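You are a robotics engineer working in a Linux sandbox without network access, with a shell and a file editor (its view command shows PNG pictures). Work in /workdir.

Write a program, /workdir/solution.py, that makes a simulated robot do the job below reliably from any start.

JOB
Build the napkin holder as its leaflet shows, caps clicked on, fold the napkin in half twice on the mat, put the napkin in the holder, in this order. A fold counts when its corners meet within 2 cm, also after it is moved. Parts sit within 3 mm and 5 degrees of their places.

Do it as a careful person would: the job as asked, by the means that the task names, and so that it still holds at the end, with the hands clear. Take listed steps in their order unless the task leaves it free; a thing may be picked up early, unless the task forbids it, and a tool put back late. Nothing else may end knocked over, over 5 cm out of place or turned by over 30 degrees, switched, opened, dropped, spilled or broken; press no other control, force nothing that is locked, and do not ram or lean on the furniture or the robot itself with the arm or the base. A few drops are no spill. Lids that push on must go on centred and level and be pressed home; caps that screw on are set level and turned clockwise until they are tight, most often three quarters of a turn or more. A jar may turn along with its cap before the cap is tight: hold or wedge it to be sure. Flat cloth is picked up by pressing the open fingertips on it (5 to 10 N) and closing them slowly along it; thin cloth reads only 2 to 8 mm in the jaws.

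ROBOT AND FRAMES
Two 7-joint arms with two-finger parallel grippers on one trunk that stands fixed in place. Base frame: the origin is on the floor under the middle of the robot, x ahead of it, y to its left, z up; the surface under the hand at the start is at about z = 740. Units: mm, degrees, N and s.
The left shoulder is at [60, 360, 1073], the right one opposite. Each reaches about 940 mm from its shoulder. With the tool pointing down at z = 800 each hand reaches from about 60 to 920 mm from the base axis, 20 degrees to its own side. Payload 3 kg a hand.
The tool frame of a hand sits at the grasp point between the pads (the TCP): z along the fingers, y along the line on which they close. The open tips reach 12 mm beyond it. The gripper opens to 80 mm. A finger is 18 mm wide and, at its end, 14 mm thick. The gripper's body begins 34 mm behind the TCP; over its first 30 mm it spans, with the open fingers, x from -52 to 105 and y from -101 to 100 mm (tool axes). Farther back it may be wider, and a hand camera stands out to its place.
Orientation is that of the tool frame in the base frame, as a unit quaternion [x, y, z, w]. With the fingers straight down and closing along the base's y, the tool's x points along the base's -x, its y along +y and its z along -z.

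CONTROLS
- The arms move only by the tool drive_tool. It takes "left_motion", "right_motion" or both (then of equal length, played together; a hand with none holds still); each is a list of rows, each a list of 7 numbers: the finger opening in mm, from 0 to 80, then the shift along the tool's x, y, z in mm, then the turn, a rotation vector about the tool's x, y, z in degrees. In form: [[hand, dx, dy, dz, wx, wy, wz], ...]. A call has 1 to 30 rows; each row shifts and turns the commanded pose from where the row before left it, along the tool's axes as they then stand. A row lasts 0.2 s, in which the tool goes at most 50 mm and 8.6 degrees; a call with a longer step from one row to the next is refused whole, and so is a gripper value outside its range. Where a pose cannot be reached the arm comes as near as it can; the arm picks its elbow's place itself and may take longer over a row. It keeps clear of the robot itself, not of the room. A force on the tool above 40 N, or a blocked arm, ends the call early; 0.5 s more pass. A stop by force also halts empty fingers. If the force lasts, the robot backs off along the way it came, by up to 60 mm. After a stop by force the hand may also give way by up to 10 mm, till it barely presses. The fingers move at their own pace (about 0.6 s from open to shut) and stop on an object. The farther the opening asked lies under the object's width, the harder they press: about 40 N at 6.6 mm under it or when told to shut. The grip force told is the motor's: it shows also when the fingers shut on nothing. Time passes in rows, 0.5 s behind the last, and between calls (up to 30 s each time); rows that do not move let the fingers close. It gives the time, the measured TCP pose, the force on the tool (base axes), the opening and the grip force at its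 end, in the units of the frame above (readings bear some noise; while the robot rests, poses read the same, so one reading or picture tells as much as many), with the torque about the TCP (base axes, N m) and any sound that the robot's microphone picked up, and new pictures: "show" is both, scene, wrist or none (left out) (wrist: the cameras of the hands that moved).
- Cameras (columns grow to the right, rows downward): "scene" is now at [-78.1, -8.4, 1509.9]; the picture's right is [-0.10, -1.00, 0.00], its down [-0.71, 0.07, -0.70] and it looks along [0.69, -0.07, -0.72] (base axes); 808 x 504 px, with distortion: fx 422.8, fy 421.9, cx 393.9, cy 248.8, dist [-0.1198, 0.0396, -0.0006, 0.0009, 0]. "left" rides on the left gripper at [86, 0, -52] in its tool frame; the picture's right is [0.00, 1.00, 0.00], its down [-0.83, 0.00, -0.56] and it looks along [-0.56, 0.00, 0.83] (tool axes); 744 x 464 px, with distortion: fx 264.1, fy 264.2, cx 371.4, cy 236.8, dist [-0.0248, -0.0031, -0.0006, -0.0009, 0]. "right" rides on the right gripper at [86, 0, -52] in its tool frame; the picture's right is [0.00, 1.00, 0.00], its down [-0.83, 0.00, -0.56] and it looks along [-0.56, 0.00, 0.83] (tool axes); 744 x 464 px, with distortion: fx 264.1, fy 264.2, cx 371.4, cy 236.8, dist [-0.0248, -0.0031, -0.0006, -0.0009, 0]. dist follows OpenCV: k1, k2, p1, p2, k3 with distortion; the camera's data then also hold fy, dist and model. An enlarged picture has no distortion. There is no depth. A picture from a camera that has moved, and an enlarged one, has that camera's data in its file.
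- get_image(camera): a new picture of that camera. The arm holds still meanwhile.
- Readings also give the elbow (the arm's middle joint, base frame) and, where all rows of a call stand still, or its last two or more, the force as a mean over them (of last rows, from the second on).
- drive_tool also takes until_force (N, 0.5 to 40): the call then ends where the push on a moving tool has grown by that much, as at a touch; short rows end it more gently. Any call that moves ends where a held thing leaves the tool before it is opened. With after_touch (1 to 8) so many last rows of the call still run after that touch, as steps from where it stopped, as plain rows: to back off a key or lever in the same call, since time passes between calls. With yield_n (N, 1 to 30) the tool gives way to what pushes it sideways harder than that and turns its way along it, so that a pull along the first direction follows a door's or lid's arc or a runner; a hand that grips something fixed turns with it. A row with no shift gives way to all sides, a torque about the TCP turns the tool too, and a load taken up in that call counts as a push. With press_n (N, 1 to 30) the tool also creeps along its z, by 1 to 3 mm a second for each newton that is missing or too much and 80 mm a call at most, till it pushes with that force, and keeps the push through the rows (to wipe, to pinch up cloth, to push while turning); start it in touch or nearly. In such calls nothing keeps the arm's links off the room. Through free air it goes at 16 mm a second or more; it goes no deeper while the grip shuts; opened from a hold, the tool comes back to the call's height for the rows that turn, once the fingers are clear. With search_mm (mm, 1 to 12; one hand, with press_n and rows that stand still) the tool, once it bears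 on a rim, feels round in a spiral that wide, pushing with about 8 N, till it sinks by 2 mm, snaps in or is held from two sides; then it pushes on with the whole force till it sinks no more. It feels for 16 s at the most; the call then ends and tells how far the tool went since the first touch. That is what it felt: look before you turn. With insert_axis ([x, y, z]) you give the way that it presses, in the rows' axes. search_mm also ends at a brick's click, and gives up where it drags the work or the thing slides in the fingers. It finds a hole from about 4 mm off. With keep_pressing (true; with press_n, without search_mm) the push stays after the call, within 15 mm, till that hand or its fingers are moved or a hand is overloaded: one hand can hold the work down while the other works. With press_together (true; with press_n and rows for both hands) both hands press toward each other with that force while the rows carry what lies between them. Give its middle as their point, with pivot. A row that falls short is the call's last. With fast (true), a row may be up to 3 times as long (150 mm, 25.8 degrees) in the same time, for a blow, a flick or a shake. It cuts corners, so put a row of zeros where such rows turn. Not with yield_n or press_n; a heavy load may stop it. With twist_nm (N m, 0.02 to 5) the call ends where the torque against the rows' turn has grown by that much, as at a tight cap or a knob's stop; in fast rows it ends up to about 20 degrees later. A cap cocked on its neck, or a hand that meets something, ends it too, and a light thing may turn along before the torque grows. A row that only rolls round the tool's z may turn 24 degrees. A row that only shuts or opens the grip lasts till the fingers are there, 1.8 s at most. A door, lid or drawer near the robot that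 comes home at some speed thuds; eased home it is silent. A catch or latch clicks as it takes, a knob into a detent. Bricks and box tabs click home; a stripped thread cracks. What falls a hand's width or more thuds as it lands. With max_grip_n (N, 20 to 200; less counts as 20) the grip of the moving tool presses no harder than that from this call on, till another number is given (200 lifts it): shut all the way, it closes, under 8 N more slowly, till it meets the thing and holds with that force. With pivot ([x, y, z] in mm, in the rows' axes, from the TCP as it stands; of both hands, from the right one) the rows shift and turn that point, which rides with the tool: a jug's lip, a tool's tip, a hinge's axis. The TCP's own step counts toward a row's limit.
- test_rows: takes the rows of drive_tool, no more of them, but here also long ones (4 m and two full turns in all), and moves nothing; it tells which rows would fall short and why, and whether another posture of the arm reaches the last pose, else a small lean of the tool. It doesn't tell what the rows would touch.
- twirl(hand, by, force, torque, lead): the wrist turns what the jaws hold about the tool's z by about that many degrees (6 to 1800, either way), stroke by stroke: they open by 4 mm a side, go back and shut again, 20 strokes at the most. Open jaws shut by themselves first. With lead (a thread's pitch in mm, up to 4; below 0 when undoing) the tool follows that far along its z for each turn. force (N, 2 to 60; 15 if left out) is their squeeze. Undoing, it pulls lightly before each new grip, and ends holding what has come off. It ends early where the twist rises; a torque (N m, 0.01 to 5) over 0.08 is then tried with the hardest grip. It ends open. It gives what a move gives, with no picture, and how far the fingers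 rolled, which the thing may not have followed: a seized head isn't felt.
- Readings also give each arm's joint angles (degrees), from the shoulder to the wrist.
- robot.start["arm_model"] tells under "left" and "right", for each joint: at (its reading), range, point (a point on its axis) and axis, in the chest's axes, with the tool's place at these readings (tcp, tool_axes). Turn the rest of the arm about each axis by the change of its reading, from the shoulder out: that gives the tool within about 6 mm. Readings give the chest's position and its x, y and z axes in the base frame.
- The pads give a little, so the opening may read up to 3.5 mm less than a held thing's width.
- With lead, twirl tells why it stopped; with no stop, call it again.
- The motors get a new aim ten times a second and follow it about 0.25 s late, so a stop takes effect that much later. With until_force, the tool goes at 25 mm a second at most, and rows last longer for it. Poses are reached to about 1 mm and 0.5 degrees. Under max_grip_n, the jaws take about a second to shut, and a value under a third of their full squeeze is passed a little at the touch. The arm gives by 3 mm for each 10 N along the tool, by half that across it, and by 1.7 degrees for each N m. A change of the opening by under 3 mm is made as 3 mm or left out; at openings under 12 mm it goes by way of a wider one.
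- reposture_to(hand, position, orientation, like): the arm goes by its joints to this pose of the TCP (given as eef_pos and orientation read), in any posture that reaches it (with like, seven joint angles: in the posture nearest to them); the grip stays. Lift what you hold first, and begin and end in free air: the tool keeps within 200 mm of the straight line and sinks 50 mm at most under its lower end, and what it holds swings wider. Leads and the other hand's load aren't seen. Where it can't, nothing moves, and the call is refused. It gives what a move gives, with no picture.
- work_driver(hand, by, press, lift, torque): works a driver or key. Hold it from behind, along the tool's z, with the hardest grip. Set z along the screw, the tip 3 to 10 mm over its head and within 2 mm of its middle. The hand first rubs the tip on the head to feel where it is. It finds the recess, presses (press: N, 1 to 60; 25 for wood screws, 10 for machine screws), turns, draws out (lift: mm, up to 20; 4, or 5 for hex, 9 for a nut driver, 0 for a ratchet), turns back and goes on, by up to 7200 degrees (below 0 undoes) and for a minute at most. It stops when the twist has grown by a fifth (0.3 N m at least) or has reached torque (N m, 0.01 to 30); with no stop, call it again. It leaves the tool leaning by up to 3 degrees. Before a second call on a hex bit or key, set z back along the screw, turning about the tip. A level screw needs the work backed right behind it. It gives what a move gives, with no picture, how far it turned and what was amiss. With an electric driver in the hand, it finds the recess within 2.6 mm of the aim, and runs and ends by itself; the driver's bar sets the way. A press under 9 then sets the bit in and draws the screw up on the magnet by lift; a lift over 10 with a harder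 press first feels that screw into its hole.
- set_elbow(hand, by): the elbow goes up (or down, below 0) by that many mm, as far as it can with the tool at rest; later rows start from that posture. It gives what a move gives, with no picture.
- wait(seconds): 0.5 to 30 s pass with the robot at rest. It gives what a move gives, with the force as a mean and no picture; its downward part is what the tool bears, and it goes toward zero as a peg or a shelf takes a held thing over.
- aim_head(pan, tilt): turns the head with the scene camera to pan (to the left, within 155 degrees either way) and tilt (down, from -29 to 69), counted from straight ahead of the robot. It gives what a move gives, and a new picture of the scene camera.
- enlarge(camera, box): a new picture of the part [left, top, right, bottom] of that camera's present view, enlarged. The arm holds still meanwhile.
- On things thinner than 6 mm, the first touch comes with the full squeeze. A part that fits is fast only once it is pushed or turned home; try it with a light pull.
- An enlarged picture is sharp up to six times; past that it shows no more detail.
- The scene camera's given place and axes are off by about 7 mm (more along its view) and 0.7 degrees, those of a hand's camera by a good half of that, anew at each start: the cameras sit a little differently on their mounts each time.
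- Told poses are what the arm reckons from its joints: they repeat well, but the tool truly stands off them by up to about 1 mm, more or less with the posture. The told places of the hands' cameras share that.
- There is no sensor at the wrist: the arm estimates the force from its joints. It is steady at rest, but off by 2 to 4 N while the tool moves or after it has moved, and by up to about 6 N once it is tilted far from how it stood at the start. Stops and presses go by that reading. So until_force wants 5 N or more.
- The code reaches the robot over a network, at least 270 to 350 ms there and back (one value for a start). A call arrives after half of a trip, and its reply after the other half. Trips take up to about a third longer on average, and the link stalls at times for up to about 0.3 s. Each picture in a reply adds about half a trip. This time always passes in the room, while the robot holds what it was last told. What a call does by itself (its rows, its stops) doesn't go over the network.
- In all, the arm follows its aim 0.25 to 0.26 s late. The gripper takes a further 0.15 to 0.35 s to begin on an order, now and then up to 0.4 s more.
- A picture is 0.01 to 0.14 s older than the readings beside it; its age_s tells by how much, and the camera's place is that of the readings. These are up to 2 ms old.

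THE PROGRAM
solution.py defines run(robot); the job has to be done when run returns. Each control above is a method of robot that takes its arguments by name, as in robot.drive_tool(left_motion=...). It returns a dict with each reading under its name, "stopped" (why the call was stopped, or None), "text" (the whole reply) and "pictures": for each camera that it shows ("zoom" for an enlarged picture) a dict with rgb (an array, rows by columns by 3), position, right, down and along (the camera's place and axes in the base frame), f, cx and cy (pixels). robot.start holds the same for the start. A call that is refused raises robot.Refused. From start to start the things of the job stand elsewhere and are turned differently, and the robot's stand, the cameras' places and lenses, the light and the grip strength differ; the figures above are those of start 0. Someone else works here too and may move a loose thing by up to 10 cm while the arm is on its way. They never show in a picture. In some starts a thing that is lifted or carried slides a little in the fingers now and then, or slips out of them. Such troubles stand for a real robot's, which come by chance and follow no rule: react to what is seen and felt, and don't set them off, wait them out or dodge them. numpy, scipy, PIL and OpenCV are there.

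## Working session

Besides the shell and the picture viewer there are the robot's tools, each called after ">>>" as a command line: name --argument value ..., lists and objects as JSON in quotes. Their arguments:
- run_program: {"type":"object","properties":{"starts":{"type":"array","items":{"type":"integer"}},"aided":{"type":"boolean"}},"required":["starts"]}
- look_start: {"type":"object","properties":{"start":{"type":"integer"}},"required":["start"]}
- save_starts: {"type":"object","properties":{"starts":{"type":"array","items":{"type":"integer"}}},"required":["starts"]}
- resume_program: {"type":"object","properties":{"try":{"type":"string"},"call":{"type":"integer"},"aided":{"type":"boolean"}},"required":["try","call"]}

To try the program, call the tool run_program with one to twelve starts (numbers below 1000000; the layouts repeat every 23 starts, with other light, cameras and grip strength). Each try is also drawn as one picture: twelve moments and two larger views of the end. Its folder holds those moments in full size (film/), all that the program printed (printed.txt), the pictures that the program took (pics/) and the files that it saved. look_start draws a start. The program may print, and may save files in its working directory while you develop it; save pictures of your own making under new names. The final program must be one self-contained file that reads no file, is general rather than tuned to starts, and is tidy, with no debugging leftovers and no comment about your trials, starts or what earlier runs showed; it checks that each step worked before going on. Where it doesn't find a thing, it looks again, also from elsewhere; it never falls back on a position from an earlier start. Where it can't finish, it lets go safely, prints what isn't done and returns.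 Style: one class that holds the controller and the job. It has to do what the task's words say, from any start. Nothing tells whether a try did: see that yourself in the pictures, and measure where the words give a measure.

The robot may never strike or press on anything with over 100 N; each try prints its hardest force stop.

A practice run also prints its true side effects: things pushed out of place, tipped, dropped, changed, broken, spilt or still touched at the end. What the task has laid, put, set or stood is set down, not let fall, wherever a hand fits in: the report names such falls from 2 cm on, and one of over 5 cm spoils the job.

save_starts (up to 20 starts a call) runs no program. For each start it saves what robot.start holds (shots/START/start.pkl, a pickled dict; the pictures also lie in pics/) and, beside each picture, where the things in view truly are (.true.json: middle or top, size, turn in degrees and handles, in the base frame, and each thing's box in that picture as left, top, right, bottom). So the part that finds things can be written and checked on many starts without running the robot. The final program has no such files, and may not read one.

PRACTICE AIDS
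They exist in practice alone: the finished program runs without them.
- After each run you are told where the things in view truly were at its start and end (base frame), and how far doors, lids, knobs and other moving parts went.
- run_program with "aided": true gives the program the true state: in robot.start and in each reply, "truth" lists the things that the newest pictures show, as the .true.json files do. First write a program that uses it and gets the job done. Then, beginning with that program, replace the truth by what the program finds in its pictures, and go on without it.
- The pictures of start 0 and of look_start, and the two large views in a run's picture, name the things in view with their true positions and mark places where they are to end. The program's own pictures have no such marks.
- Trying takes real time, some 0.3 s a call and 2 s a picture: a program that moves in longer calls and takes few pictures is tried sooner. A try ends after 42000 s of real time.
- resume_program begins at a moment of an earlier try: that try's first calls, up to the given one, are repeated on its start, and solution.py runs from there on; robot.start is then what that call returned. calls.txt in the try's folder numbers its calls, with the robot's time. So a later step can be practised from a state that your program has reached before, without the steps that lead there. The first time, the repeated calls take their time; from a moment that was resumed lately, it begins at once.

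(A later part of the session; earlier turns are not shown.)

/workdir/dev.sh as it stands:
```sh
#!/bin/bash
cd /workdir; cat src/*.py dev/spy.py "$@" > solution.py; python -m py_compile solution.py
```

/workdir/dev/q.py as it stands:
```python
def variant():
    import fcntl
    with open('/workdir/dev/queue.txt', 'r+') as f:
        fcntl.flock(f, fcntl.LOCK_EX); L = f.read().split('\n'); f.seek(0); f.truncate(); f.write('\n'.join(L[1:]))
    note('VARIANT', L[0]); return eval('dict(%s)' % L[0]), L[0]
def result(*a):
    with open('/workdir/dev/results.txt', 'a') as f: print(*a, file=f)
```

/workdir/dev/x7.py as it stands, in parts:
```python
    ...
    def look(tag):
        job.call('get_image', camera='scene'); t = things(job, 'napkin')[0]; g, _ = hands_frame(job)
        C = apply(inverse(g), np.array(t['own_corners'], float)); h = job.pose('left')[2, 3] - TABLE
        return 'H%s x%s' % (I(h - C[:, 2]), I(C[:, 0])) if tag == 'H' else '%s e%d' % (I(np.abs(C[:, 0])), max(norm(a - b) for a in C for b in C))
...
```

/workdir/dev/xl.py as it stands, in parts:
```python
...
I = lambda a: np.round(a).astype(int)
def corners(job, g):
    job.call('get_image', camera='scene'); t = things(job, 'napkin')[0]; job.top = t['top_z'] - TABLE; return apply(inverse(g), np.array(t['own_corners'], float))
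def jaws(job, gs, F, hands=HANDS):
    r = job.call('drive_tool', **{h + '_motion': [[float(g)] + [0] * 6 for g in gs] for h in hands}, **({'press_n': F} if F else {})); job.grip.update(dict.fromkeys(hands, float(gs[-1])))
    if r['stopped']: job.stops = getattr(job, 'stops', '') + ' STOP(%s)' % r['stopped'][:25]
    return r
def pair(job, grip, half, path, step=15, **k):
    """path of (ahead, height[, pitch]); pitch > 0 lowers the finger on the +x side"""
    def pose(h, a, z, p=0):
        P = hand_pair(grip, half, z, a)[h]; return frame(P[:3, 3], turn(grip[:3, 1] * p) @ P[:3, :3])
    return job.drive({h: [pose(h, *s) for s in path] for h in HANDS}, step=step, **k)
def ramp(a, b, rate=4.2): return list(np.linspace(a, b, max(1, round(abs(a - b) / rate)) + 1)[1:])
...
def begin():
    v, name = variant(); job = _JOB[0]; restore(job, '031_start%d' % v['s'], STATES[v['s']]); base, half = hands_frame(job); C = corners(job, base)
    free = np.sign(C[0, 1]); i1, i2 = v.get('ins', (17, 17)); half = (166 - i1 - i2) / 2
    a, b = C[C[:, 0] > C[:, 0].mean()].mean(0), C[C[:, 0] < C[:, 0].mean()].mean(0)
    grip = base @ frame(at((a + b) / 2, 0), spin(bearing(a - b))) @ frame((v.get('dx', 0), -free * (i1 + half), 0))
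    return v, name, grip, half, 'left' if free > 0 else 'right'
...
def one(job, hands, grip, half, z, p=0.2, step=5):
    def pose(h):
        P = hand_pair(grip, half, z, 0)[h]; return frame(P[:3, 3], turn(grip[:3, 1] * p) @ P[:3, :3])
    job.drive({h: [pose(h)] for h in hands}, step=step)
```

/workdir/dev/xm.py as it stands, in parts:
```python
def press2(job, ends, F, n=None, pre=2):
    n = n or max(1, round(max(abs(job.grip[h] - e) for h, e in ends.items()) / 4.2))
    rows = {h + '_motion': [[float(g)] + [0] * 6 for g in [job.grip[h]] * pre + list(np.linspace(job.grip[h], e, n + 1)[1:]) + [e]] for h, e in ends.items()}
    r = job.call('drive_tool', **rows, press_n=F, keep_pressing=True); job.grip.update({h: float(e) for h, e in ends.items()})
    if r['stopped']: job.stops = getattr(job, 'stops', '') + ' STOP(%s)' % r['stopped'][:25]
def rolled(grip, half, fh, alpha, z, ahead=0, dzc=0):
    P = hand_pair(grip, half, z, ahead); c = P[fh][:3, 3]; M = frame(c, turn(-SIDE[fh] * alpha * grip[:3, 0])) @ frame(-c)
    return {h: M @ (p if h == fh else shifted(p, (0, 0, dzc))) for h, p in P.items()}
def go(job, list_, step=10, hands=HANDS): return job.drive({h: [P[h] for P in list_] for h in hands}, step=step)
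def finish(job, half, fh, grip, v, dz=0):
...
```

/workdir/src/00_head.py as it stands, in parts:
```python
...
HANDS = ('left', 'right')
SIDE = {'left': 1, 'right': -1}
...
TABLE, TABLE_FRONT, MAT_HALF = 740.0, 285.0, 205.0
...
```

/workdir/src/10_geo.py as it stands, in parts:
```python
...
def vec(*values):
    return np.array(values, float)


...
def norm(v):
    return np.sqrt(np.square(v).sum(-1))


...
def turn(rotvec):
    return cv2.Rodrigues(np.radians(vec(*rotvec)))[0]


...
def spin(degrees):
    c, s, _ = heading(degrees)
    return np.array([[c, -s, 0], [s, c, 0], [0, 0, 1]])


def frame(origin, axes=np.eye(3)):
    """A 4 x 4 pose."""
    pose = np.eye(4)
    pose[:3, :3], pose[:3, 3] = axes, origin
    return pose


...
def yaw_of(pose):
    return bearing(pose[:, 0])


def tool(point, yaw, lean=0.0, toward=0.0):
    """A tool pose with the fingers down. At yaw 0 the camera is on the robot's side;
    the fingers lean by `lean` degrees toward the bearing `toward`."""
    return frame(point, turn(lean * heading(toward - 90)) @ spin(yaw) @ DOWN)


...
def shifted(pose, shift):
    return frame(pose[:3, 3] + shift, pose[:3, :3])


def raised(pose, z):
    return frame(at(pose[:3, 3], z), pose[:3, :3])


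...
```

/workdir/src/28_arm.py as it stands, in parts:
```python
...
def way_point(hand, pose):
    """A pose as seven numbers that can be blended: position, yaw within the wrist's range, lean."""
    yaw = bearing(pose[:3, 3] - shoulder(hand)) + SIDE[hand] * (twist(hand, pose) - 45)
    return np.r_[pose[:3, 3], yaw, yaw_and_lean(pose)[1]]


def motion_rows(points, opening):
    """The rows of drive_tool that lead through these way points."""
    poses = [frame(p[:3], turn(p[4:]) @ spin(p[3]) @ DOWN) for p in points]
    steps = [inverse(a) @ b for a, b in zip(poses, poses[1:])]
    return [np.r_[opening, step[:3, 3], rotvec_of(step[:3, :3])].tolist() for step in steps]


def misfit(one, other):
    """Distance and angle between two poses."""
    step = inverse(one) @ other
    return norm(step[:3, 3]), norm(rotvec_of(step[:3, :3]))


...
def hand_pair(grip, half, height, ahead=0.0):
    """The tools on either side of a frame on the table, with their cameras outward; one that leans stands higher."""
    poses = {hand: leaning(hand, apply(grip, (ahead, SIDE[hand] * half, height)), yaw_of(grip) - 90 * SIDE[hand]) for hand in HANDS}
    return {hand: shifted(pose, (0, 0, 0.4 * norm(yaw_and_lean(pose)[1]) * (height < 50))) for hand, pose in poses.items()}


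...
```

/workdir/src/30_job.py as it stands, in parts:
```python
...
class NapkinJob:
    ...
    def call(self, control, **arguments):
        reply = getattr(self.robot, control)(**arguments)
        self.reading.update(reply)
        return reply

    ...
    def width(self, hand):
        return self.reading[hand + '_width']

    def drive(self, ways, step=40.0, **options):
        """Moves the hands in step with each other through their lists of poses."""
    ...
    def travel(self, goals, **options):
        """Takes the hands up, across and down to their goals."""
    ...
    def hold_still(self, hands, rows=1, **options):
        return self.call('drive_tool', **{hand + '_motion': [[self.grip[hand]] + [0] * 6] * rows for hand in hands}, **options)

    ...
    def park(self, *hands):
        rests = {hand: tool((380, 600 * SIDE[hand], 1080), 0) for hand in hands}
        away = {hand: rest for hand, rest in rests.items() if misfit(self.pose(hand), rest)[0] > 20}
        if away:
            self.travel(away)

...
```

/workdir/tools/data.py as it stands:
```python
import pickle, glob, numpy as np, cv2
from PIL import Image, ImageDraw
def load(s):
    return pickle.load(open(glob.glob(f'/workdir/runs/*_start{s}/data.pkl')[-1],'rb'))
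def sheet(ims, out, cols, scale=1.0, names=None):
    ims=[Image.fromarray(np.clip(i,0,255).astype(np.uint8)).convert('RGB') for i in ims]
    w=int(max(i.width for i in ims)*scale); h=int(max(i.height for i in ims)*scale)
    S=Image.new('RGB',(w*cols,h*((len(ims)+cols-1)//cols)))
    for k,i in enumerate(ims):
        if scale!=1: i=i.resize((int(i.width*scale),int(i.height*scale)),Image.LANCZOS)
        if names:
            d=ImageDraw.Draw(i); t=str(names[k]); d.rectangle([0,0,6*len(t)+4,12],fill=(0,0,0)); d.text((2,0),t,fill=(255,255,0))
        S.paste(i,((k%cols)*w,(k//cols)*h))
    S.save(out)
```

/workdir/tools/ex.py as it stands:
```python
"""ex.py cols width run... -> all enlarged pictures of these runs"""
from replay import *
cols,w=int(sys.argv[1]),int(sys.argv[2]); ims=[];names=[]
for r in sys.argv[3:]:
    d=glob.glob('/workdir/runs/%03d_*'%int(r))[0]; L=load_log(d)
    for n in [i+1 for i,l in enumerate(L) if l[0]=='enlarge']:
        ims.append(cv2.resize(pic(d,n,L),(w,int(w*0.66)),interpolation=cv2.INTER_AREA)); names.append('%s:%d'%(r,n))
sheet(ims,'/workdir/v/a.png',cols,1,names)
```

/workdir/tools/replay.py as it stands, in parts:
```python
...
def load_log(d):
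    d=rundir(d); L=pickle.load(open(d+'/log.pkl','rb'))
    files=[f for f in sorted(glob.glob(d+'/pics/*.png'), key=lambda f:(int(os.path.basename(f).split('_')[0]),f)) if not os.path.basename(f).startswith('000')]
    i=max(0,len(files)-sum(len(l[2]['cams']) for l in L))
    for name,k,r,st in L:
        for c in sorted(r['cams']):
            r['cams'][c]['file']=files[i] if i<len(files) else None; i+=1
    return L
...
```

>>> resume_program --try "031_start68" --call 65 --aided true

```text
start 68: the program ran to its end; ended at 262 s after 41 calls; force stops 0; side effects: none; picture: runs/113_start68/film.png
truly, at the start (base frame, mm): holder middle [552.0, 14.0, 768.0], turned -90.0 degrees; snowflake panel middle [624.0, -185.0, 764.0], turned 7.0 degrees; lettered panel middle [628.0, -221.0, 764.0], turned 7.0 degrees; snowflake panel middle [632.0, -257.0, 764.0], turned 7.0 degrees; lettered panel middle [637.0, -292.0, 764.0], turned 7.0 degrees; snow cap middle [754.0, 8.0, 750.0], turned -136.0 degrees; snow cap middle [736.0, -58.0, 750.0], turned 61.0 degrees; snow cap middle [788.0, -141.0, 750.0], turned -112.0 degrees; snow cap middle [807.0, -232.0, 750.0], turned 27.0 degrees; napkin middle [719.0, 405.0, 741.0], its own corners [[491.0, 471.0, 741.0], [652.0, 180.0, 741.0], [943.0, 346.0, 741.0], [791.0, 623.0, 741.0]], 98% lying open; mat top [710.0, 360.0, 740.0], turned 90.0 degrees; holder top [552.0, 14.0, 748.0], turned 90.0 degrees; panel rest middle [630.0, -239.0, 748.0], turned -83.0 degrees; long snowflake arm middle [585.0, -372.0, 746.0], turned -3.0 degrees; long snowflake arm middle [585.0, -438.0, 746.0], turned 1.0 degrees; long snowflake arm middle [735.0, -372.0, 746.0], turned 3.0 degrees
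truly, at the end (base frame, mm): holder middle [552.0, 14.0, 768.0], turned -90.0 degrees; snowflake panel middle [624.0, -185.0, 764.0], turned 7.0 degrees; lettered panel middle [628.0, -221.0, 764.0], turned 7.0 degrees; snowflake panel middle [632.0, -257.0, 764.0], turned 7.0 degrees; lettered panel middle [637.0, -292.0, 764.0], turned 7.0 degrees; snow cap middle [736.0, -58.0, 750.0], turned 61.0 degrees; snow cap middle [788.0, -141.0, 750.0], turned -112.0 degrees; snow cap middle [807.0, -232.0, 750.0], turned 27.0 degrees; napkin middle [482.0, 236.0, 744.0], its own corners [[572.0, 161.0, 741.0], [547.0, 148.0, 741.0], [544.0, 144.0, 741.0], [548.0, 154.0, 744.0]], 27% lying open; mat top [710.0, 360.0, 740.0], turned 90.0 degrees; holder top [552.0, 14.0, 748.0], turned 90.0 degrees
calls 41 time 261
```

```bash
cd /workdir && cat dev/results.txt; cd tools && python ex.py 5 360 112 113
```

```text
s=83,dx=1,f0=45,st=[(80,45),(105,12)] | mid [ 141 -137 -135  134] c80 [ 139 -136 -134  132] c105 [ 133 -135 -133  127] shut [ 126 -108 -108  113] 2.9 3.5 
    H [133 126 126  99] laid e22 end [122 107 104  82] [-78 -88 -93 -91] e42 top 27.0
s=68,dx=1,f0=68,st=[(65,45),(95,12)] | mid [ 154 -146 -145  147] c65 [ 151 -145 -143  144] c95 [ 136 -132 -129  128] shut [ 126 -115 -112  112] 3.6 2.9 
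    H [149 125 127 126] laid e34 end [132 107 104 108] [-74 -87 -91 -81] e32 top 20.0
```

View /workdir/v/a.png

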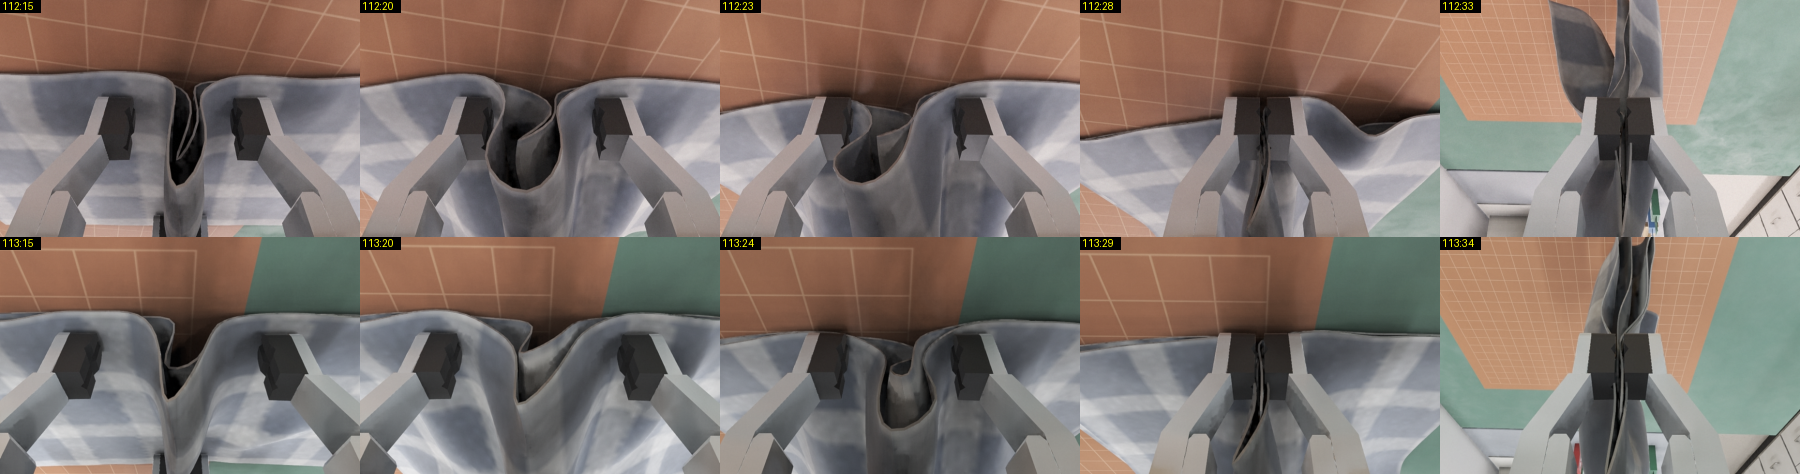

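```bash
cd /workdir/tools && cat > t1.py <<'EOF'
from replay import *
for r in (110,111,107,105):
    d=glob.glob('/workdir/runs/%03d_*'%r)[0]; L=load_log(d)
    for i,l in enumerate(L[:2]):
        t=[t for t in (l[2].get('truth') or []) if t['name']=='napkin']
        if t:
            C=np.array(t[0]['own_corners']); print(r,i,l[0],C.tolist(),[round(float(np.linalg.norm(C[a]-C[b]))) for a,b in ((0,1),(2,3),(0,3),(1,2))], t[0]['corners'], t[0]['top_z']); print({k:v for k,v in t[0].items() if k not in('own_corners','corners')}); break
EOF
python t1.py
```

```text
110 0 get_image [[746.0, 178.0, 741.0], [415.0, 117.0, 741.0], [417.0, 116.0, 741.0], [741.0, 174.0, 741.0]] [337, 329, 6, 2] [[387.0, 281.0, 741.0], [415.0, 117.0, 741.0], [746.0, 178.0, 741.0], [716.0, 339.0, 749.0]] 751.0
{'name': 'napkin', 'centre': [567.0, 225.0, 741.0], 'top_z': 751.0, 'lies_open': 0.51}
111 0 get_image [[690.0, 198.0, 741.0], [358.0, 196.0, 741.0], [357.0, 194.0, 742.0], [684.0, 195.0, 742.0]] [332, 327, 7, 2] [[354.0, 362.0, 741.0], [357.0, 194.0, 742.0], [690.0, 198.0, 741.0], [690.0, 362.0, 748.0]] 750.0
{'name': 'napkin', 'centre': [522.0, 276.0, 741.0], 'top_z': 750.0, 'lies_open': 0.49}
107 0 get_image [[694.0, 258.0, 741.0], [378.0, 142.0, 741.0], [380.0, 141.0, 741.0], [689.0, 254.0, 742.0]] [337, 329, 6, 2] [[321.0, 298.0, 741.0], [378.0, 142.0, 741.0], [694.0, 258.0, 741.0], [637.0, 413.0, 741.0]] 743.0
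{'name': 'napkin', 'centre': [509.0, 273.0, 741.0], 'top_z': 743.0, 'lies_open': 0.51}
105 0 get_image [[820.0, 100.0, 741.0], [505.0, -19.0, 741.0], [507.0, -21.0, 741.0], [815.0, 95.0, 742.0]] [337, 329, 7, 3] [[449.0, 137.0, 741.0], [507.0, -21.0, 741.0], [820.0, 100.0, 741.0], [761.0, 252.0, 749.0]] 750.0
{'name': 'napkin', 'centre': [635.0, 113.0, 741.0], 'top_z': 750.0, 'lies_open': 0.51}
```

```bash
cd /workdir && python - <<'EOF'
import json,glob,numpy as np
for f in sorted(glob.glob('shots/*/*scene*.true.json')+glob.glob('shots/*/pics/*scene*.true.json'),key=lambda f:int(f.split('/')[1]))[:23]:
    T=json.load(open(f)); T=T if isinstance(T,list) else T.get('things',T)
    for t in T:
        if t['name']=='napkin':
            C=np.array(t['own_corners']); print(f.split('/')[1],[round(float(np.linalg.norm(C[a]-C[b]))) for a,b in ((0,1),(1,2),(2,3),(3,0),(0,2),(1,3))],t['top_z'],t['lies_open'],round(np.degrees(np.arctan2(*(C[1]-C[0])[1::-1]))),end=' | ')
EOF
ls runs/031_start83/pics | head -20 | tr '\n' ' '
```

```text
0 [334, 337, 318, 335, 469, 467] 751.0 0.98 -84 | 1 [333, 336, 320, 335, 469, 468] 751.0 0.98 -77 | 2 [333, 336, 319, 335, 469, 467] 751.0 0.98 -91 | 3 [333, 337, 319, 336, 469, 468] 751.0 0.98 -84 | 4 [333, 337, 319, 335, 469, 468] 751.0 0.97 -86 | 5 [334, 336, 320, 337, 470, 468] 751.0 0.98 -94 | 6 [333, 336, 318, 336, 469, 467] 751.0 0.98 -72 | 7 [334, 336, 318, 336, 469, 467] 751.0 0.98 -77 | 8 [334, 336, 319, 336, 469, 468] 751.0 0.98 -86 | 9 [333, 336, 319, 336, 469, 467] 751.0 0.97 -92 | 10 [334, 337, 319, 336, 469, 469] 751.0 0.98 -85 | 11 [332, 336, 318, 336, 468, 466] 751.0 0.98 -86 | 12 [333, 337, 319, 336, 469, 468] 751.0 0.98 -84 | 13 [334, 336, 320, 336, 469, 468] 751.0 0.98 -80 | 14 [333, 337, 319, 336, 469, 468] 751.0 0.98 -78 | 15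 [333, 337, 319, 335, 469, 467] 751.0 0.98 -67 | 16 [333, 337, 318, 336, 470, 467] 751.0 0.97 -88 | 17 [333, 338, 319, 336, 469, 468] 751.0 0.98 -82 | 18 [333, 337, 319, 335, 469, 467] 751.0 0.98 -97 | 19 [334, 336, 319, 336, 469, 467] 751.0 0.98 -81 | 20 [333, 337, 319, 336, 469, 467] 751.0 0.98 -74 | 21 [333, 337, 319, 335, 469, 467] 751.0 0.98 -103 | 22 [333, 335, 317, 337, 469, 465] 752.0 0.98 -61 | 000_left.json 000_left.png 000_right.json 000_right.png 000_scene.json 000_scene.png 004_scene.json 004_scene.png 005_scene.json 005_scene.png 008_left.json 008_left.png 012_right.json 012_right.png 015_scene.json 015_scene.png 016_scene.json 016_scene.png 018_left.json 018_left.png 
```

```bash
cd /workdir && python - <<'EOF'
import cv2,numpy as np
a=cv2.imread('runs/031_start83/pics/018_left.png'); print(a.shape)
import glob
fs=sorted(glob.glob('runs/031_start68/pics/*left.png')); print([f[-12:] for f in fs])
b=cv2.imread(fs[2])
cv2.imwrite('v/a.png',np.hstack([a,b]))
EOF
```

```text
(464, 744, 3)
['000_left.png', '007_left.png', '018_left.png', '021_left.png', '033_left.png', '037_left.png', '064_left.png', '067_left.png', '078_left.png', '081_left.png', '105_left.png', '107_left.png', '112_left.png', '114_left.png', '119_left.png', '122_left.png', '127_left.png', '129_left.png', '153_left.png']
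```

View /workdir/v/a.png

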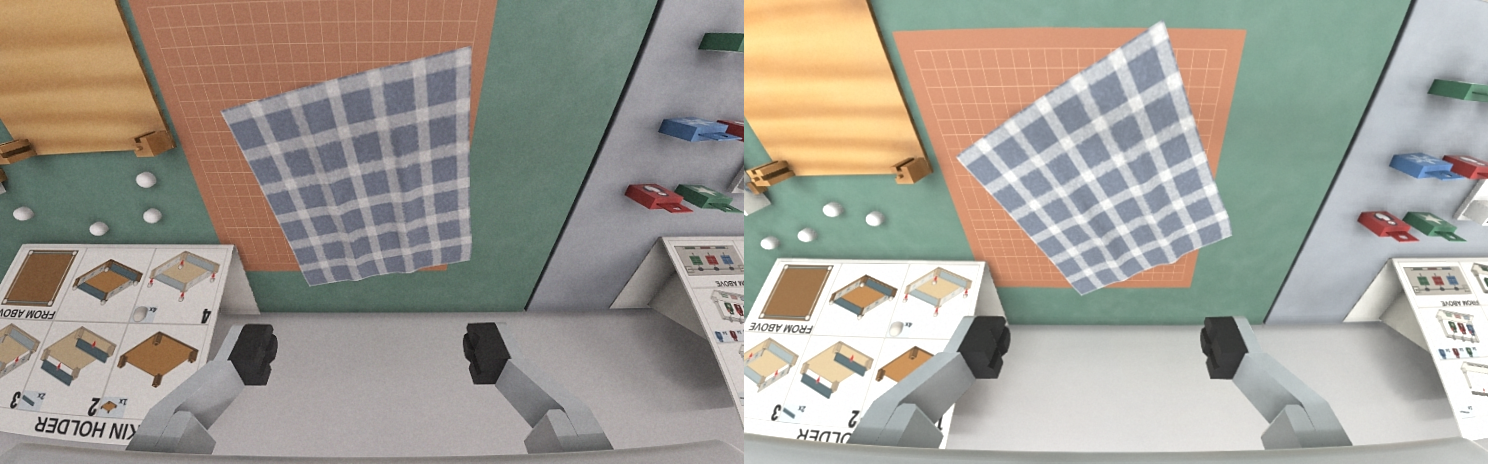

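```bash
cd /workdir && cat > dev/x24.py <<'EOF'
def hp(grip, half, h, z, lean=0, inward=0, p=0.2):
    P = hand_pair(grip, half - inward, z, 0)[h]; return frame(P[:3, 3], turn(-SIDE[h] * lean * grip[:3, 0]) @ turn(grip[:3, 1] * p) @ P[:3, :3])
def steps(job, grip, half, fh, text, out, F=7):
    ch = 'left' if fh == 'right' else 'right'; H = {'c': ch, 'f': fh}
    for s in text.split():
        k, *a = s.split(':'); a = [float(x) for x in a]
        if k == 'open': job.grip = {ch: a[0], fh: a[1]}; pair(job, grip, half, [(0, 35), (0, 19)], 25); one(job, HANDS, grip, half, 16); press2(job, dict(job.grip), F, pre=3)
        elif k == 'g': press2(job, {ch: a[0], fh: a[1]}, F)
        elif k == 'N': F = a[0]
        elif k in 'CF': job.drive({H[k.lower()]: [hp(grip, half, H[k.lower()], *a)]}, step=6)
        elif k == 'CF2': job.drive({ch: [hp(grip, half, ch, *a[:3])], fh: [hp(grip, half, fh, *a[3:])]}, step=6)
        elif k[1:] == 'j': jaws(job, ramp(job.grip[H[k[0]]], a[0], 8) + [a[0]] * 2, 0, [H[k[0]]])
        elif k[1:] == 'g': press2(job, {H[k[0]]: a[0]}, F, pre=3)
        elif k[1:] == 'r': h = H[k[0]]; job.drive({h: [shifted(job.pose(h), (0, 0, 10))]}, step=5); jaws(job, [a[0]] * 3, 0, [h]); one(job, [h], grip, half, 16); press2(job, {h: a[0]}, F, pre=3)
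        elif k == '?': out.append(I(corners(job, grip)[:, 0])); job.call('enlarge', camera=fh, box=[172, 230, 572, 455])
        else: raise ValueError(s)
def main(job):
    v, name, grip, half, fh = begin(); out = [name, '\n   ']; ch = 'left' if fh == 'right' else 'right'
    steps(job, grip, half, fh, v['do'], out); out += [job.width(fh), job.width(ch)]; result(*out, getattr(job, 'stops', ''))
    finish(job, half, fh, grip, v, v.get('dz', 0))
EOF
./dev.sh dev/nap.py dev/q.py dev/xl.py dev/xm.py dev/x24.py; : > dev/results.txt
cat > dev/queue.txt <<'EOF'
s=83,dx=1,dz=18,do='open:38:38 g:14:14 cr:47 fr:47 g:13:13 ? C:19 cj:0 F:20 C:45 ? C:70 ? fj:0 ?'
s=68,dx=1,dz=18,do='open:70:70 g:14:14 ? C:19 cj:0 F:20 C:35:8 ? C:45:18 ? fj:0 ?'
EOF
```

```text
(no output)
```

>>> resume_program --try "031_start83" --call 62 --aided true

```text
start 83: the program ran to its end; ended at 235 s after 40 calls; force stops 0; side effects: none; picture: runs/114_start83/film.png
truly, at the start (base frame, mm): holder middle [559.0, -82.0, 768.0], turned -89.0 degrees; snowflake panel middle [642.0, -272.0, 764.0], turned -12.0 degrees; lettered panel middle [635.0, -307.0, 764.0], turned -12.0 degrees; snowflake panel middle [627.0, -343.0, 764.0], turned -12.0 degrees; lettered panel middle [620.0, -378.0, 764.0], turned -12.0 degrees; snow cap middle [728.0, -23.0, 750.0], turned -96.0 degrees; snow cap middle [792.0, -44.0, 750.0], turned 73.0 degrees; snow cap middle [817.0, -157.0, 750.0], turned -86.0 degrees; snow cap middle [785.0, -285.0, 750.0], turned -114.0 degrees; napkin middle [763.0, 321.0, 741.0], its own corners [[564.0, 449.0, 741.0], [633.0, 123.0, 741.0], [961.0, 199.0, 741.0], [894.0, 511.0, 741.0]], 98% lying open; mat top [710.0, 260.0, 740.0], turned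 90.0 degrees; holder top [559.0, -82.0, 748.0], turned 91.0 degrees; panel rest middle [631.0, -325.0, 748.0], turned -102.0 degrees; long snowflake arm middle [585.0, -472.0, 746.0], turned -3.0 degrees; long snowflake arm middle [585.0, -538.0, 746.0], turned 1.0 degrees; long snowflake arm middle [735.0, -472.0, 746.0], turned 3.0 degrees
truly, at the end (base frame, mm): holder middle [559.0, -82.0, 768.0], turned -89.0 degrees; snowflake panel middle [642.0, -272.0, 764.0], turned -12.0 degrees; snow cap middle [728.0, -23.0, 750.0], turned -96.0 degrees; snow cap middle [792.0, -44.0, 750.0], turned 73.0 degrees; snow cap middle [817.0, -157.0, 750.0], turned -86.0 degrees; napkin middle [492.0, 244.0, 743.0], its own corners [[592.0, 180.0, 742.0], [590.0, 185.0, 741.0], [567.0, 167.0, 741.0], [569.0, 167.0, 742.0]], 26% lying open; mat top [710.0, 260.0, 740.0], turned 90.0 degrees; holder top [559.0, -82.0, 748.0], turned 91.0 degrees
calls 40 time 234
```

>>> resume_program --try "031_start68" --call 65 --aided true

```text
start 68: the program ran to its end; ended at 220 s after 31 calls; force stops 0; side effects: none; picture: runs/115_start68/film.png
truly, at the start (base frame, mm): holder middle [552.0, 14.0, 768.0], turned -90.0 degrees; snowflake panel middle [624.0, -185.0, 764.0], turned 7.0 degrees; lettered panel middle [628.0, -221.0, 764.0], turned 7.0 degrees; snowflake panel middle [632.0, -257.0, 764.0], turned 7.0 degrees; lettered panel middle [637.0, -292.0, 764.0], turned 7.0 degrees; snow cap middle [754.0, 8.0, 750.0], turned -136.0 degrees; snow cap middle [736.0, -58.0, 750.0], turned 61.0 degrees; snow cap middle [788.0, -141.0, 750.0], turned -112.0 degrees; snow cap middle [807.0, -232.0, 750.0], turned 27.0 degrees; napkin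 middle [719.0, 405.0, 741.0], its own corners [[491.0, 471.0, 741.0], [652.0, 180.0, 741.0], [943.0, 346.0, 741.0], [791.0, 623.0, 741.0]], 98% lying open; mat top [710.0, 360.0, 740.0], turned 90.0 degrees; holder top [552.0, 14.0, 748.0], turned 90.0 degrees; panel rest middle [630.0, -239.0, 748.0], turned -83.0 degrees; long snowflake arm middle [585.0, -372.0, 746.0], turned -3.0 degrees; long snowflake arm middle [585.0, -438.0, 746.0], turned 1.0 degrees; long snowflake arm middle [735.0, -372.0, 746.0], turned 3.0 degrees
truly, at the end (base frame, mm): holder middle [552.0, 14.0, 768.0], turned -90.0 degrees; snowflake panel middle [624.0, -185.0, 764.0], turned 7.0 degrees; lettered panel middle [628.0, -221.0, 764.0], turned 7.0 degrees; snowflake panel middle [632.0, -257.0, 764.0], turned 7.0 degrees; lettered panel middle [637.0, -292.0, 764.0], turned 7.0 degrees; snow cap middle [736.0, -58.0, 750.0], turned 61.0 degrees; snow cap middle [788.0, -141.0, 750.0], turned -112.0 degrees; snow cap middle [807.0, -232.0, 750.0], turned 27.0 degrees; napkin middle [491.0, 247.0, 744.0], its own corners [[593.0, 179.0, 741.0], [586.0, 208.0, 741.0], [565.0, 172.0, 741.0], [572.0, 167.0, 741.0]], 27% lying open; mat top [710.0, 360.0, 740.0], turned 90.0 degrees; holder top [552.0, 14.0, 748.0], turned 90.0 degrees
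calls 31 time 220
```

```bash
cd /workdir && cat dev/results.txt; cd tools && python ex.py 5 360 114 115
```

```text
s=83,dx=1,dz=18,do='open:38:38 g:14:14 cr:47 fr:47 g:13:13 ? C:19 cj:0 F:20 C:45 ? C:70 ? fj:0 ?' 
    [ 146 -143 -138  137] [ 145 -144 -140  136] [ 146 -143 -138  136] [ 145 -143 -135  132] 3.2 2.9 
    H [163 162 144 135] laid e29 end [152 150 127 129] [-55 -50 -68 -68] e29 top 28.0
s=68,dx=1,dz=18,do='open:70:70 g:14:14 ? C:19 cj:0 F:20 C:35:8 ? C:45:18 ? fj:0 ?' 
    [ 143 -138 -138  134] [ 148 -139 -140  136] [ 149 -139 -139  135] [ 145 -138 -136  130] 2.5 2.9 
    H [163 157 147 143] laid e43 end [153 146 125 132] [-56 -27 -63 -68] e43 top 19.0
```

View /workdir/v/a.png

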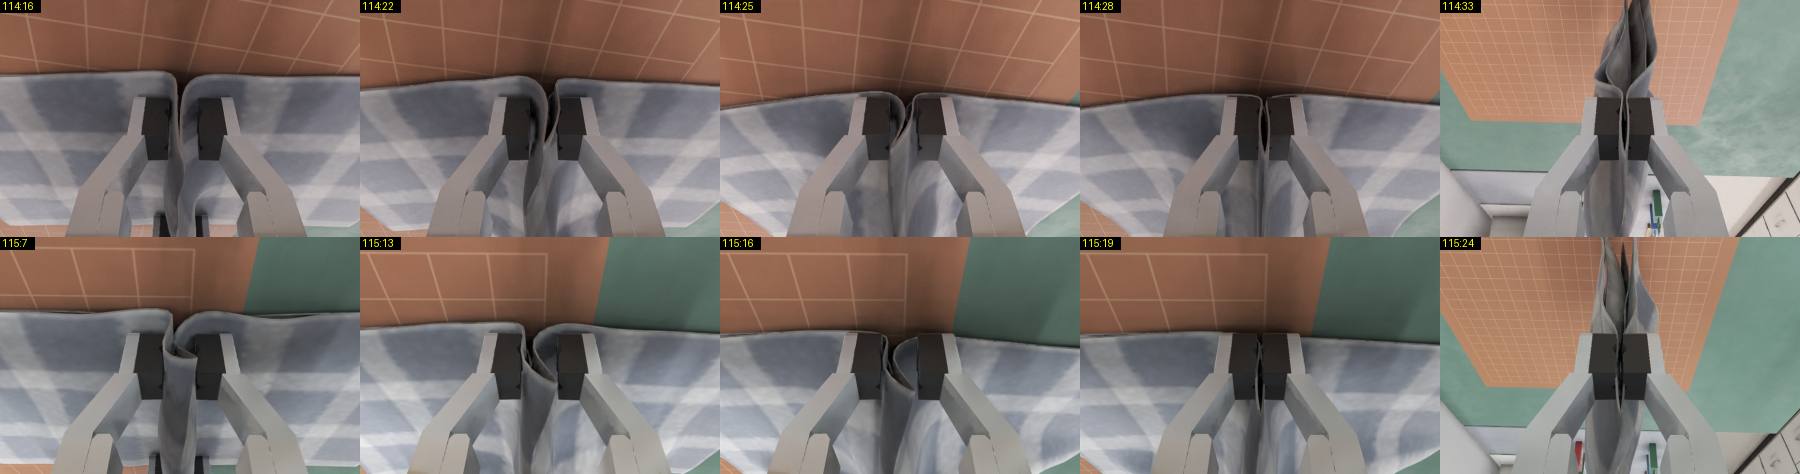

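```bash
cd /workdir && ls runs/115_start68/film | head -20 | tr '\n' ' '; python - <<'EOF'
import cv2,glob,numpy as np
fs=sorted(glob.glob('runs/115_start68/film/*')); a=cv2.imread(fs[3]); print(a.shape)
b=cv2.imread('runs/115_start68/film.png'); print(b.shape)
h=b.shape[0]; cv2.imwrite('v/a.png',b[int(h*0.58):])
EOF
```

```text
00_167s.png 01_170s.png 02_181s.png 03_181s.png 04_188s.png 05_190s.png 06_190s.png 07_194s.png 08_202s.png 09_213s.png 10_220s.png 11_220s.png (400, 640, 3)
(1000, 1280, 3)
```

View /workdir/v/a.png

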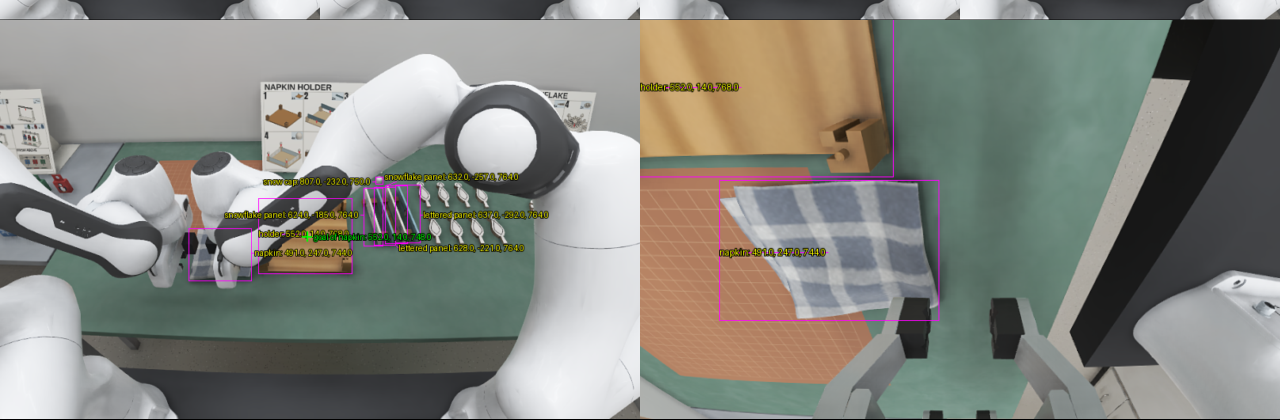

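```bash
cd /workdir && cat > dev/x25.py <<'EOF'
def probe(job, h, goal):
    a = job.pose(h); mid = raised(goal, 900); rows = motion_rows([way_point(h, p) for p in (a, raised(a, 950), mid, goal)], 40)
    try: r = job.robot._r.test_rows(**{h + '_motion': rows}); return r['text']
    except job.robot.Refused as e: return 'REF ' + str(e)
def main(job):
    job.park(*HANDS); job.call('aim_head', pan=0, tilt=69)
    job.travel({'left': tool((300, 100, 950), 180 - 90)}); job.look('left'); job.travel({'left': tool((300, 100, 950), 0)}); job.look('left'); job.park('left')
    seen = {}
    for h, ys in (('left', (-30, 70, 170, 270)), ('right', (-150, -50, 50, 150))):
        for y in ys:
            for p in (20, 35, 50):
                t = probe(job, h, tool((245, y, 745), -90 * SIDE[h], p, 0)); k = seen.setdefault(t, len(seen)); result(h, y, p, t[:260].replace('\n', ' '))
EOF
./dev.sh dev/nap.py dev/q.py dev/x25.py; : > dev/results.txt
```

```text
(no output)
```

>>> run_program --starts '[68]' --aided true

```text
start 68: the program ran to its end; ended at 34 s after 33 calls; force stops 0; side effects: none; picture: runs/116_start68/film.png
truly, at the start (base frame, mm): holder middle [552.0, 14.0, 768.0], turned -90.0 degrees; snowflake panel middle [624.0, -185.0, 764.0], turned 7.0 degrees; lettered panel middle [628.0, -221.0, 764.0], turned 7.0 degrees; snowflake panel middle [632.0, -257.0, 764.0], turned 7.0 degrees; lettered panel middle [637.0, -292.0, 764.0], turned 7.0 degrees; snow cap middle [754.0, 8.0, 750.0], turned -136.0 degrees; snow cap middle [736.0, -58.0, 750.0], turned 61.0 degrees; snow cap middle [788.0, -141.0, 750.0], turned -112.0 degrees; snow cap middle [807.0, -232.0, 750.0], turned 27.0 degrees; napkin middle [719.0, 405.0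, 741.0], its own corners [[491.0, 471.0, 741.0], [652.0, 180.0, 741.0], [943.0, 346.0, 741.0], [791.0, 623.0, 741.0]], 98% lying open; mat top [710.0, 360.0, 740.0], turned 90.0 degrees; holder top [552.0, 14.0, 748.0], turned 90.0 degrees; panel rest middle [630.0, -239.0, 748.0], turned -83.0 degrees; long snowflake arm middle [585.0, -372.0, 746.0], turned -3.0 degrees; long snowflake arm middle [585.0, -438.0, 746.0], turned 1.0 degrees; long snowflake arm middle [735.0, -372.0, 746.0], turned 3.0 degrees
truly, at the end (base frame, mm): holder middle [552.0, 14.0, 768.0], turned -90.0 degrees; snowflake panel middle [624.0, -185.0, 764.0], turned 7.0 degrees; lettered panel middle [628.0, -221.0, 764.0], turned 7.0 degrees; snowflake panel middle [632.0, -257.0, 764.0], turned 7.0 degrees; lettered panel middle [637.0, -292.0, 764.0], turned 7.0 degrees; snow cap middle [754.0, 8.0, 750.0], turned -136.0 degrees; snow cap middle [736.0, -58.0, 750.0], turned 61.0 degrees; snow cap middle [788.0, -141.0, 750.0], turned -112.0 degrees; snow cap middle [807.0, -232.0, 750.0], turned 27.0 degrees; napkin middle [719.0, 405.0, 741.0], its own corners [[491.0, 471.0, 741.0], [652.0, 180.0, 741.0], [943.0, 346.0, 741.0], [791.0, 623.0, 741.0]], 98% lying open; mat top [710.0, 360.0, 740.0], turned 90.0 degrees; holder top [552.0, 14.0, 748.0], turned 90.0 degrees; long snowflake arm middle [585.0, -570.0, 746.0], turned 3.0 degrees; long snowflake arm middle [585.0, -504.0, 746.0], turned -2.0 degrees; long snowflake arm middle [585.0, -438.0, 746.0], turned 1.0 degrees; star ornament pack middle [550.0, 860.0, 778.0], turned -90.0 degrees
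calls 9 time 27
```

```bash
cd /workdir && cat dev/results.txt; python - <<'EOF'
import cv2,glob,numpy as np
fs=[f for f in sorted(glob.glob('runs/116_*/pics/*.png')) if '000_' not in f]; print(fs)
cv2.imwrite('v/a.png',np.hstack([cv2.resize(cv2.imread(f),(600,375)) for f in fs[:3]]))
EOF
```

```text
left -30 20 left hand would fall short: row 2, 3 (row 2: joint 2, 4 at its end (1 is at the shoulder); short by 421.0 mm and 59.0 degrees; no clear posture reaches the last pose from here; it does with the tool turned by [0.0, 15.0, 0.0] degrees about the base axes)
left -30 35 left hand would fall short: row 2, 3 (row 2: joint 2, 4 at its end (1 is at the shoulder); short by 459.0 mm and 68.0 degrees; no clear posture reaches the last pose from here; it does with the tool turned by [0.0, 30.0, 0.0] degrees about the base axes)
left -30 50 left hand would fall short: row 2, 3 (row 2: joint 2, 4 at its end (1 is at the shoulder); short by 482.0 mm and 74.0 degrees; no clear posture reaches the last pose from here)
left 70 20 left hand would fall short: row 2, 3 (row 2: joint 2, 4 at its end (1 is at the shoulder); short by 350.0 mm and 58.0 degrees; another posture of the arm reaches the last pose)
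left 70 35 left hand would fall short: row 2, 3 (row 2: joint 4 at its end (1 is at the shoulder); short by 385.0 mm and 66.0 degrees; no clear posture reaches the last pose from here; it does with the tool turned by [0.0, 15.0, 0.0] degrees about the base axes)
left 70 50 left hand would fall short: row 2, 3 (row 2: the arm would meet the robot's body; short by 419.0 mm and 76.0 degrees; no clear posture reaches the last pose from here; it does with the tool turned by [0.0, 30.0, 0.0] degrees about the base axes)
left 170 20 left hand would fall short: row 2, 3 (row 2: joint 2, 4 at its end (1 is at the shoulder); short by 279.0 mm and 56.0 degrees; another posture of the arm reaches the last pose)
left 170 35 left hand would fall short: row 2, 3 (row 2: joint 4 at its end (1 is at the shoulder); short by 308.0 mm and 64.0 degrees; no clear posture reaches the last pose from here; it does with the tool turned by [0.0, 15.0, 0.0] degrees about the base axes)
left 170 50 left hand would fall short: row 2, 3 (row 2: the arm would meet the robot's body; short by 338.0 mm and 75.0 degrees; no clear posture reaches the last pose from here; it does with the tool turned by [0.0, 30.0, 0.0] degrees about the base axes)
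left 270 20 left hand would fall short: row 2, 3 (row 2: the arm would meet the robot's body; short by 226.0 mm and 58.0 degrees; no clear posture reaches the last pose from here; it does with the tool turned by [0.0, 15.0, 0.0] degrees about the base axes)
left 270 35 left hand would fall short: row 2, 3 (row 2: the arm would meet the robot's body; short by 246.0 mm and 65.0 degrees; no clear posture reaches the last pose from here; it does with the tool turned by [0.0, 30.0, 0.0] degrees about the base axes)
left 270 50 left hand would fall short: row 2, 3 (row 2: the arm would meet the robot's body; short by 260.0 mm and 73.0 degrees; no clear posture reaches the last pose from here)
right -150 20 right hand would fall short: row 2, 3 (row 2: joint 2, 4 at its end (1 is at the shoulder); short by 296.0 mm and 57.0 degrees; another posture of the arm reaches the last pose)
right -150 35 right hand would fall short: row 2, 3 (row 2: joint 2, 4 at its end (1 is at the shoulder); short by 323.0 mm and 65.0 degrees; no clear posture reaches the last pose from here; it does with the tool turned by [0.0, 15.0, 0.0] degrees about the base axes)
right -150 50 right hand would fall short: row 2, 3 (row 2: the arm would meet the robot's body; short by 354.0 mm and 75.0 degrees; no clear posture reaches the last pose from here; it does with the tool turned by [0.0, 30.0, 0.0] degrees about the base axes)
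right -50 20 right hand would fall short: row 2, 3 (row 2: joint 2, 4 at its end (1 is at the shoulder); short by 366.0 mm and 59.0 degrees; another posture of the arm reaches the last pose)
right -50 35 right hand would fall short: row 2, 3 (row 2: joint 2, 4 at its end (1 is at the shoulder); short by 398.0 mm and 66.0 degrees; no clear posture reaches the last pose from here; it does with the tool turned by [0.0, 15.0, 0.0] degrees about the base axes)
right -50 50 right hand would fall short: row 2, 3 (row 2: the arm would meet the robot's body; short by 435.0 mm and 77.0 degrees; no clear posture reaches the last pose from here; it does with the tool turned by [0.0, 30.0, 0.0] degrees about the base axes)
right 50 20 right hand would fall short: row 2, 3 (row 2: joint 2, 4 at its end (1 is at the shoulder); short by 434.0 mm and 60.0 degrees; another posture of the arm reaches the last pose)
right 50 35 right hand would fall short: row 2, 3 (row 2: joint 2, 4 at its end (1 is at the shoulder); short by 474.0 mm and 68.0 degrees; no clear posture reaches the last pose from here; it does with the tool turned by [0.0, 15.0, 0.0] degrees about the base axes)
right 50 50 right hand would fall short: row 2, 3 (row 2: joint 2, 4 at its end (1 is at the shoulder); short by 499.0 mm and 76.0 degrees; no clear posture reaches the last pose from here; it does with the tool turned by [0.0, 30.0, 0.0] degrees about the base axes)
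right 150 20 right hand would fall short: row 2, 3 (row 2: the arm would meet the robot's body; short by 491.0 mm and 59.0 degrees; another posture of the arm reaches the last pose)
right 150 35 right hand would fall short: row 2, 3 (row 2: joint 2, 4 at its end (1 is at the shoulder); short by 549.0 mm and 68.0 degrees; no clear posture reaches the last pose from here; it does with the tool turned by [0.0, 15.0, 0.0] degrees about the base axes)
right 150 50 right hand would fall short: row 2, 3 (row 2: joint 2, 4 at its end (1 is at the shoulder); short by 579.0 mm and 76.0 degrees; no clear posture reaches the last pose from here; it does with the tool turned by [0.0, 30.0, 0.0] degrees about the base axes)
['runs/116_start68/pics/002_scene.png', 'runs/116_start68/pics/006_left.png', 'runs/116_start68/pics/010_left.png']
```

View /workdir/v/a.png

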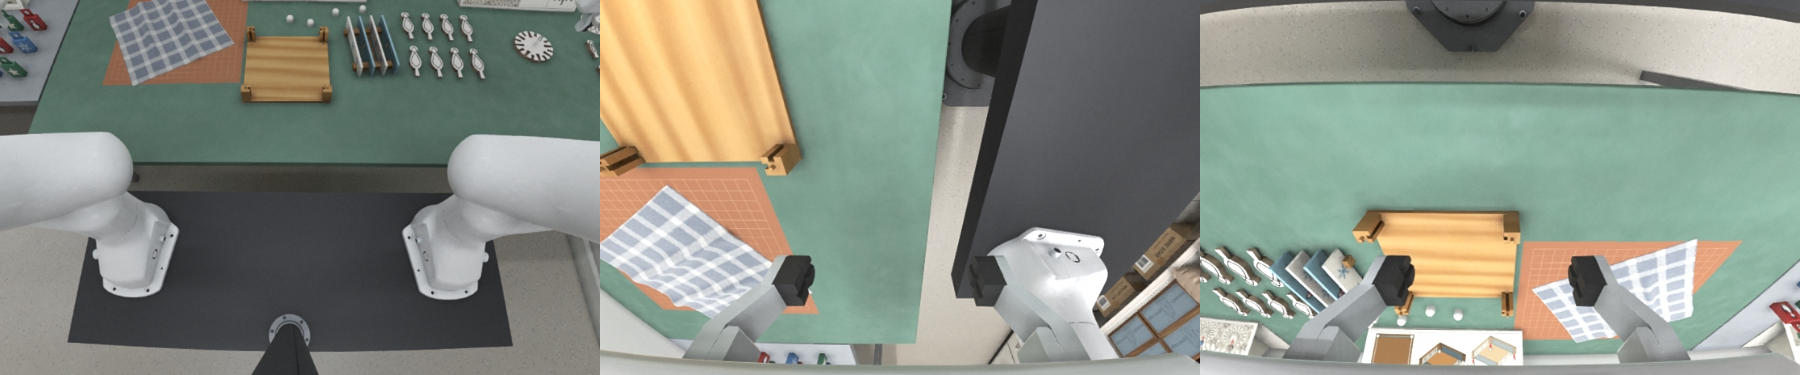

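```bash
cd /workdir && python - <<'EOF'
s=open('dev/x24.py').read()
open('dev/xm.py','a').write(s[:s.index('def main(job)')])
open('dev/x26.py','w').write('''
def steep(g, half, fh, slope, lc, lf, depth=0, along=0):
    """g: frame at the upper hand's TCP"""
    ch = 'left' if fh == 'right' else 'right'; R = lambda a: turn(-SIDE[fh] * a * g[:3, 0]); u = R(slope) @ (SIDE[fh] * g[:3, 1]); n = R(slope) @ vec(0, 0, -1)
    T = lambda h, p, a: frame(p, R(a) @ tool(p, yaw_of(g) - 90 * SIDE[h])[:3, :3])
    return {ch: T(ch, g[:3, 3], lc), fh: T(fh, g[:3, 3] + (2 * half + along) * u + depth * n, lf)}
def main(job):
    v, name, grip, half, fh = begin(); out = [name, '\\n   ']; ch = 'left' if fh == 'right' else 'right'
    steps(job, grip, half, fh, v['do'], out); out += [job.width(fh), job.width(ch)]
    go(job, [rolled(grip, half, fh, 0, 110), rolled(grip, half, fh, 0, 220)], 18)
    g = frame(v.get('at', (500, 150, 1090)), spin(v.get('yaw', 30) * SIDE[fh])); S = lambda *a, **k: steep(g, half, fh, *a, **k); sl, lc, lf = v['roll']
    def shot(): job.call('enlarge', camera=fh, box=[172, 230, 572, 455]); Z = corners(job, job.pose(fh)); out.append(I(Z[:, 2]))
    go(job, [S(0, 0, 0)], 25); job.hold_still(HANDS, 3); shot()
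    go(job, [S(sl * t, lc * t, lf * t) for t in np.linspace(0, 1, 9)[1:]], 15); job.hold_still(HANDS, 3); shot()
    out.append([I(misfit(job.pose(h), S(sl, lc, lf)[h])) for h in HANDS])
    jaws(job, [v['gap']] * 4, 0, [fh]); shot()
    go(job, [S(sl, lc, lf, v['depth'], v.get('along', 0))], 6, [fh]); job.hold_still(HANDS, 4); shot()
    jaws(job, [0] * 4, 0, [fh]); shot(); out.append(job.width(fh))
    go(job, [S(sl * t, lc * t, lf * t, v.get('dz', 15) * (1 - t) + v['depth'] * t, v.get('along', 0)) for t in np.linspace(1, 0, 9)[1:]], 15)
    result(*out, getattr(job, 'stops', ''))
    finish(job, half + v.get('along', 0) / 2, fh, frame((480, 200, TABLE)), v, v.get('dz', 15))
''')
EOF
./dev.sh dev/nap.py dev/q.py dev/xl.py dev/xm.py dev/x26.py; : > dev/results.txt
cat > dev/queue.txt <<'EOF'
s=83,dx=1,roll=(70,45,75),gap=14,depth=22,along=-8,do='open:38:38 g:14:14 cr:47 fr:47 g:13:13 C:19 cj:0 F:19 fj:0'
EOF
```

```text
(no output)
```

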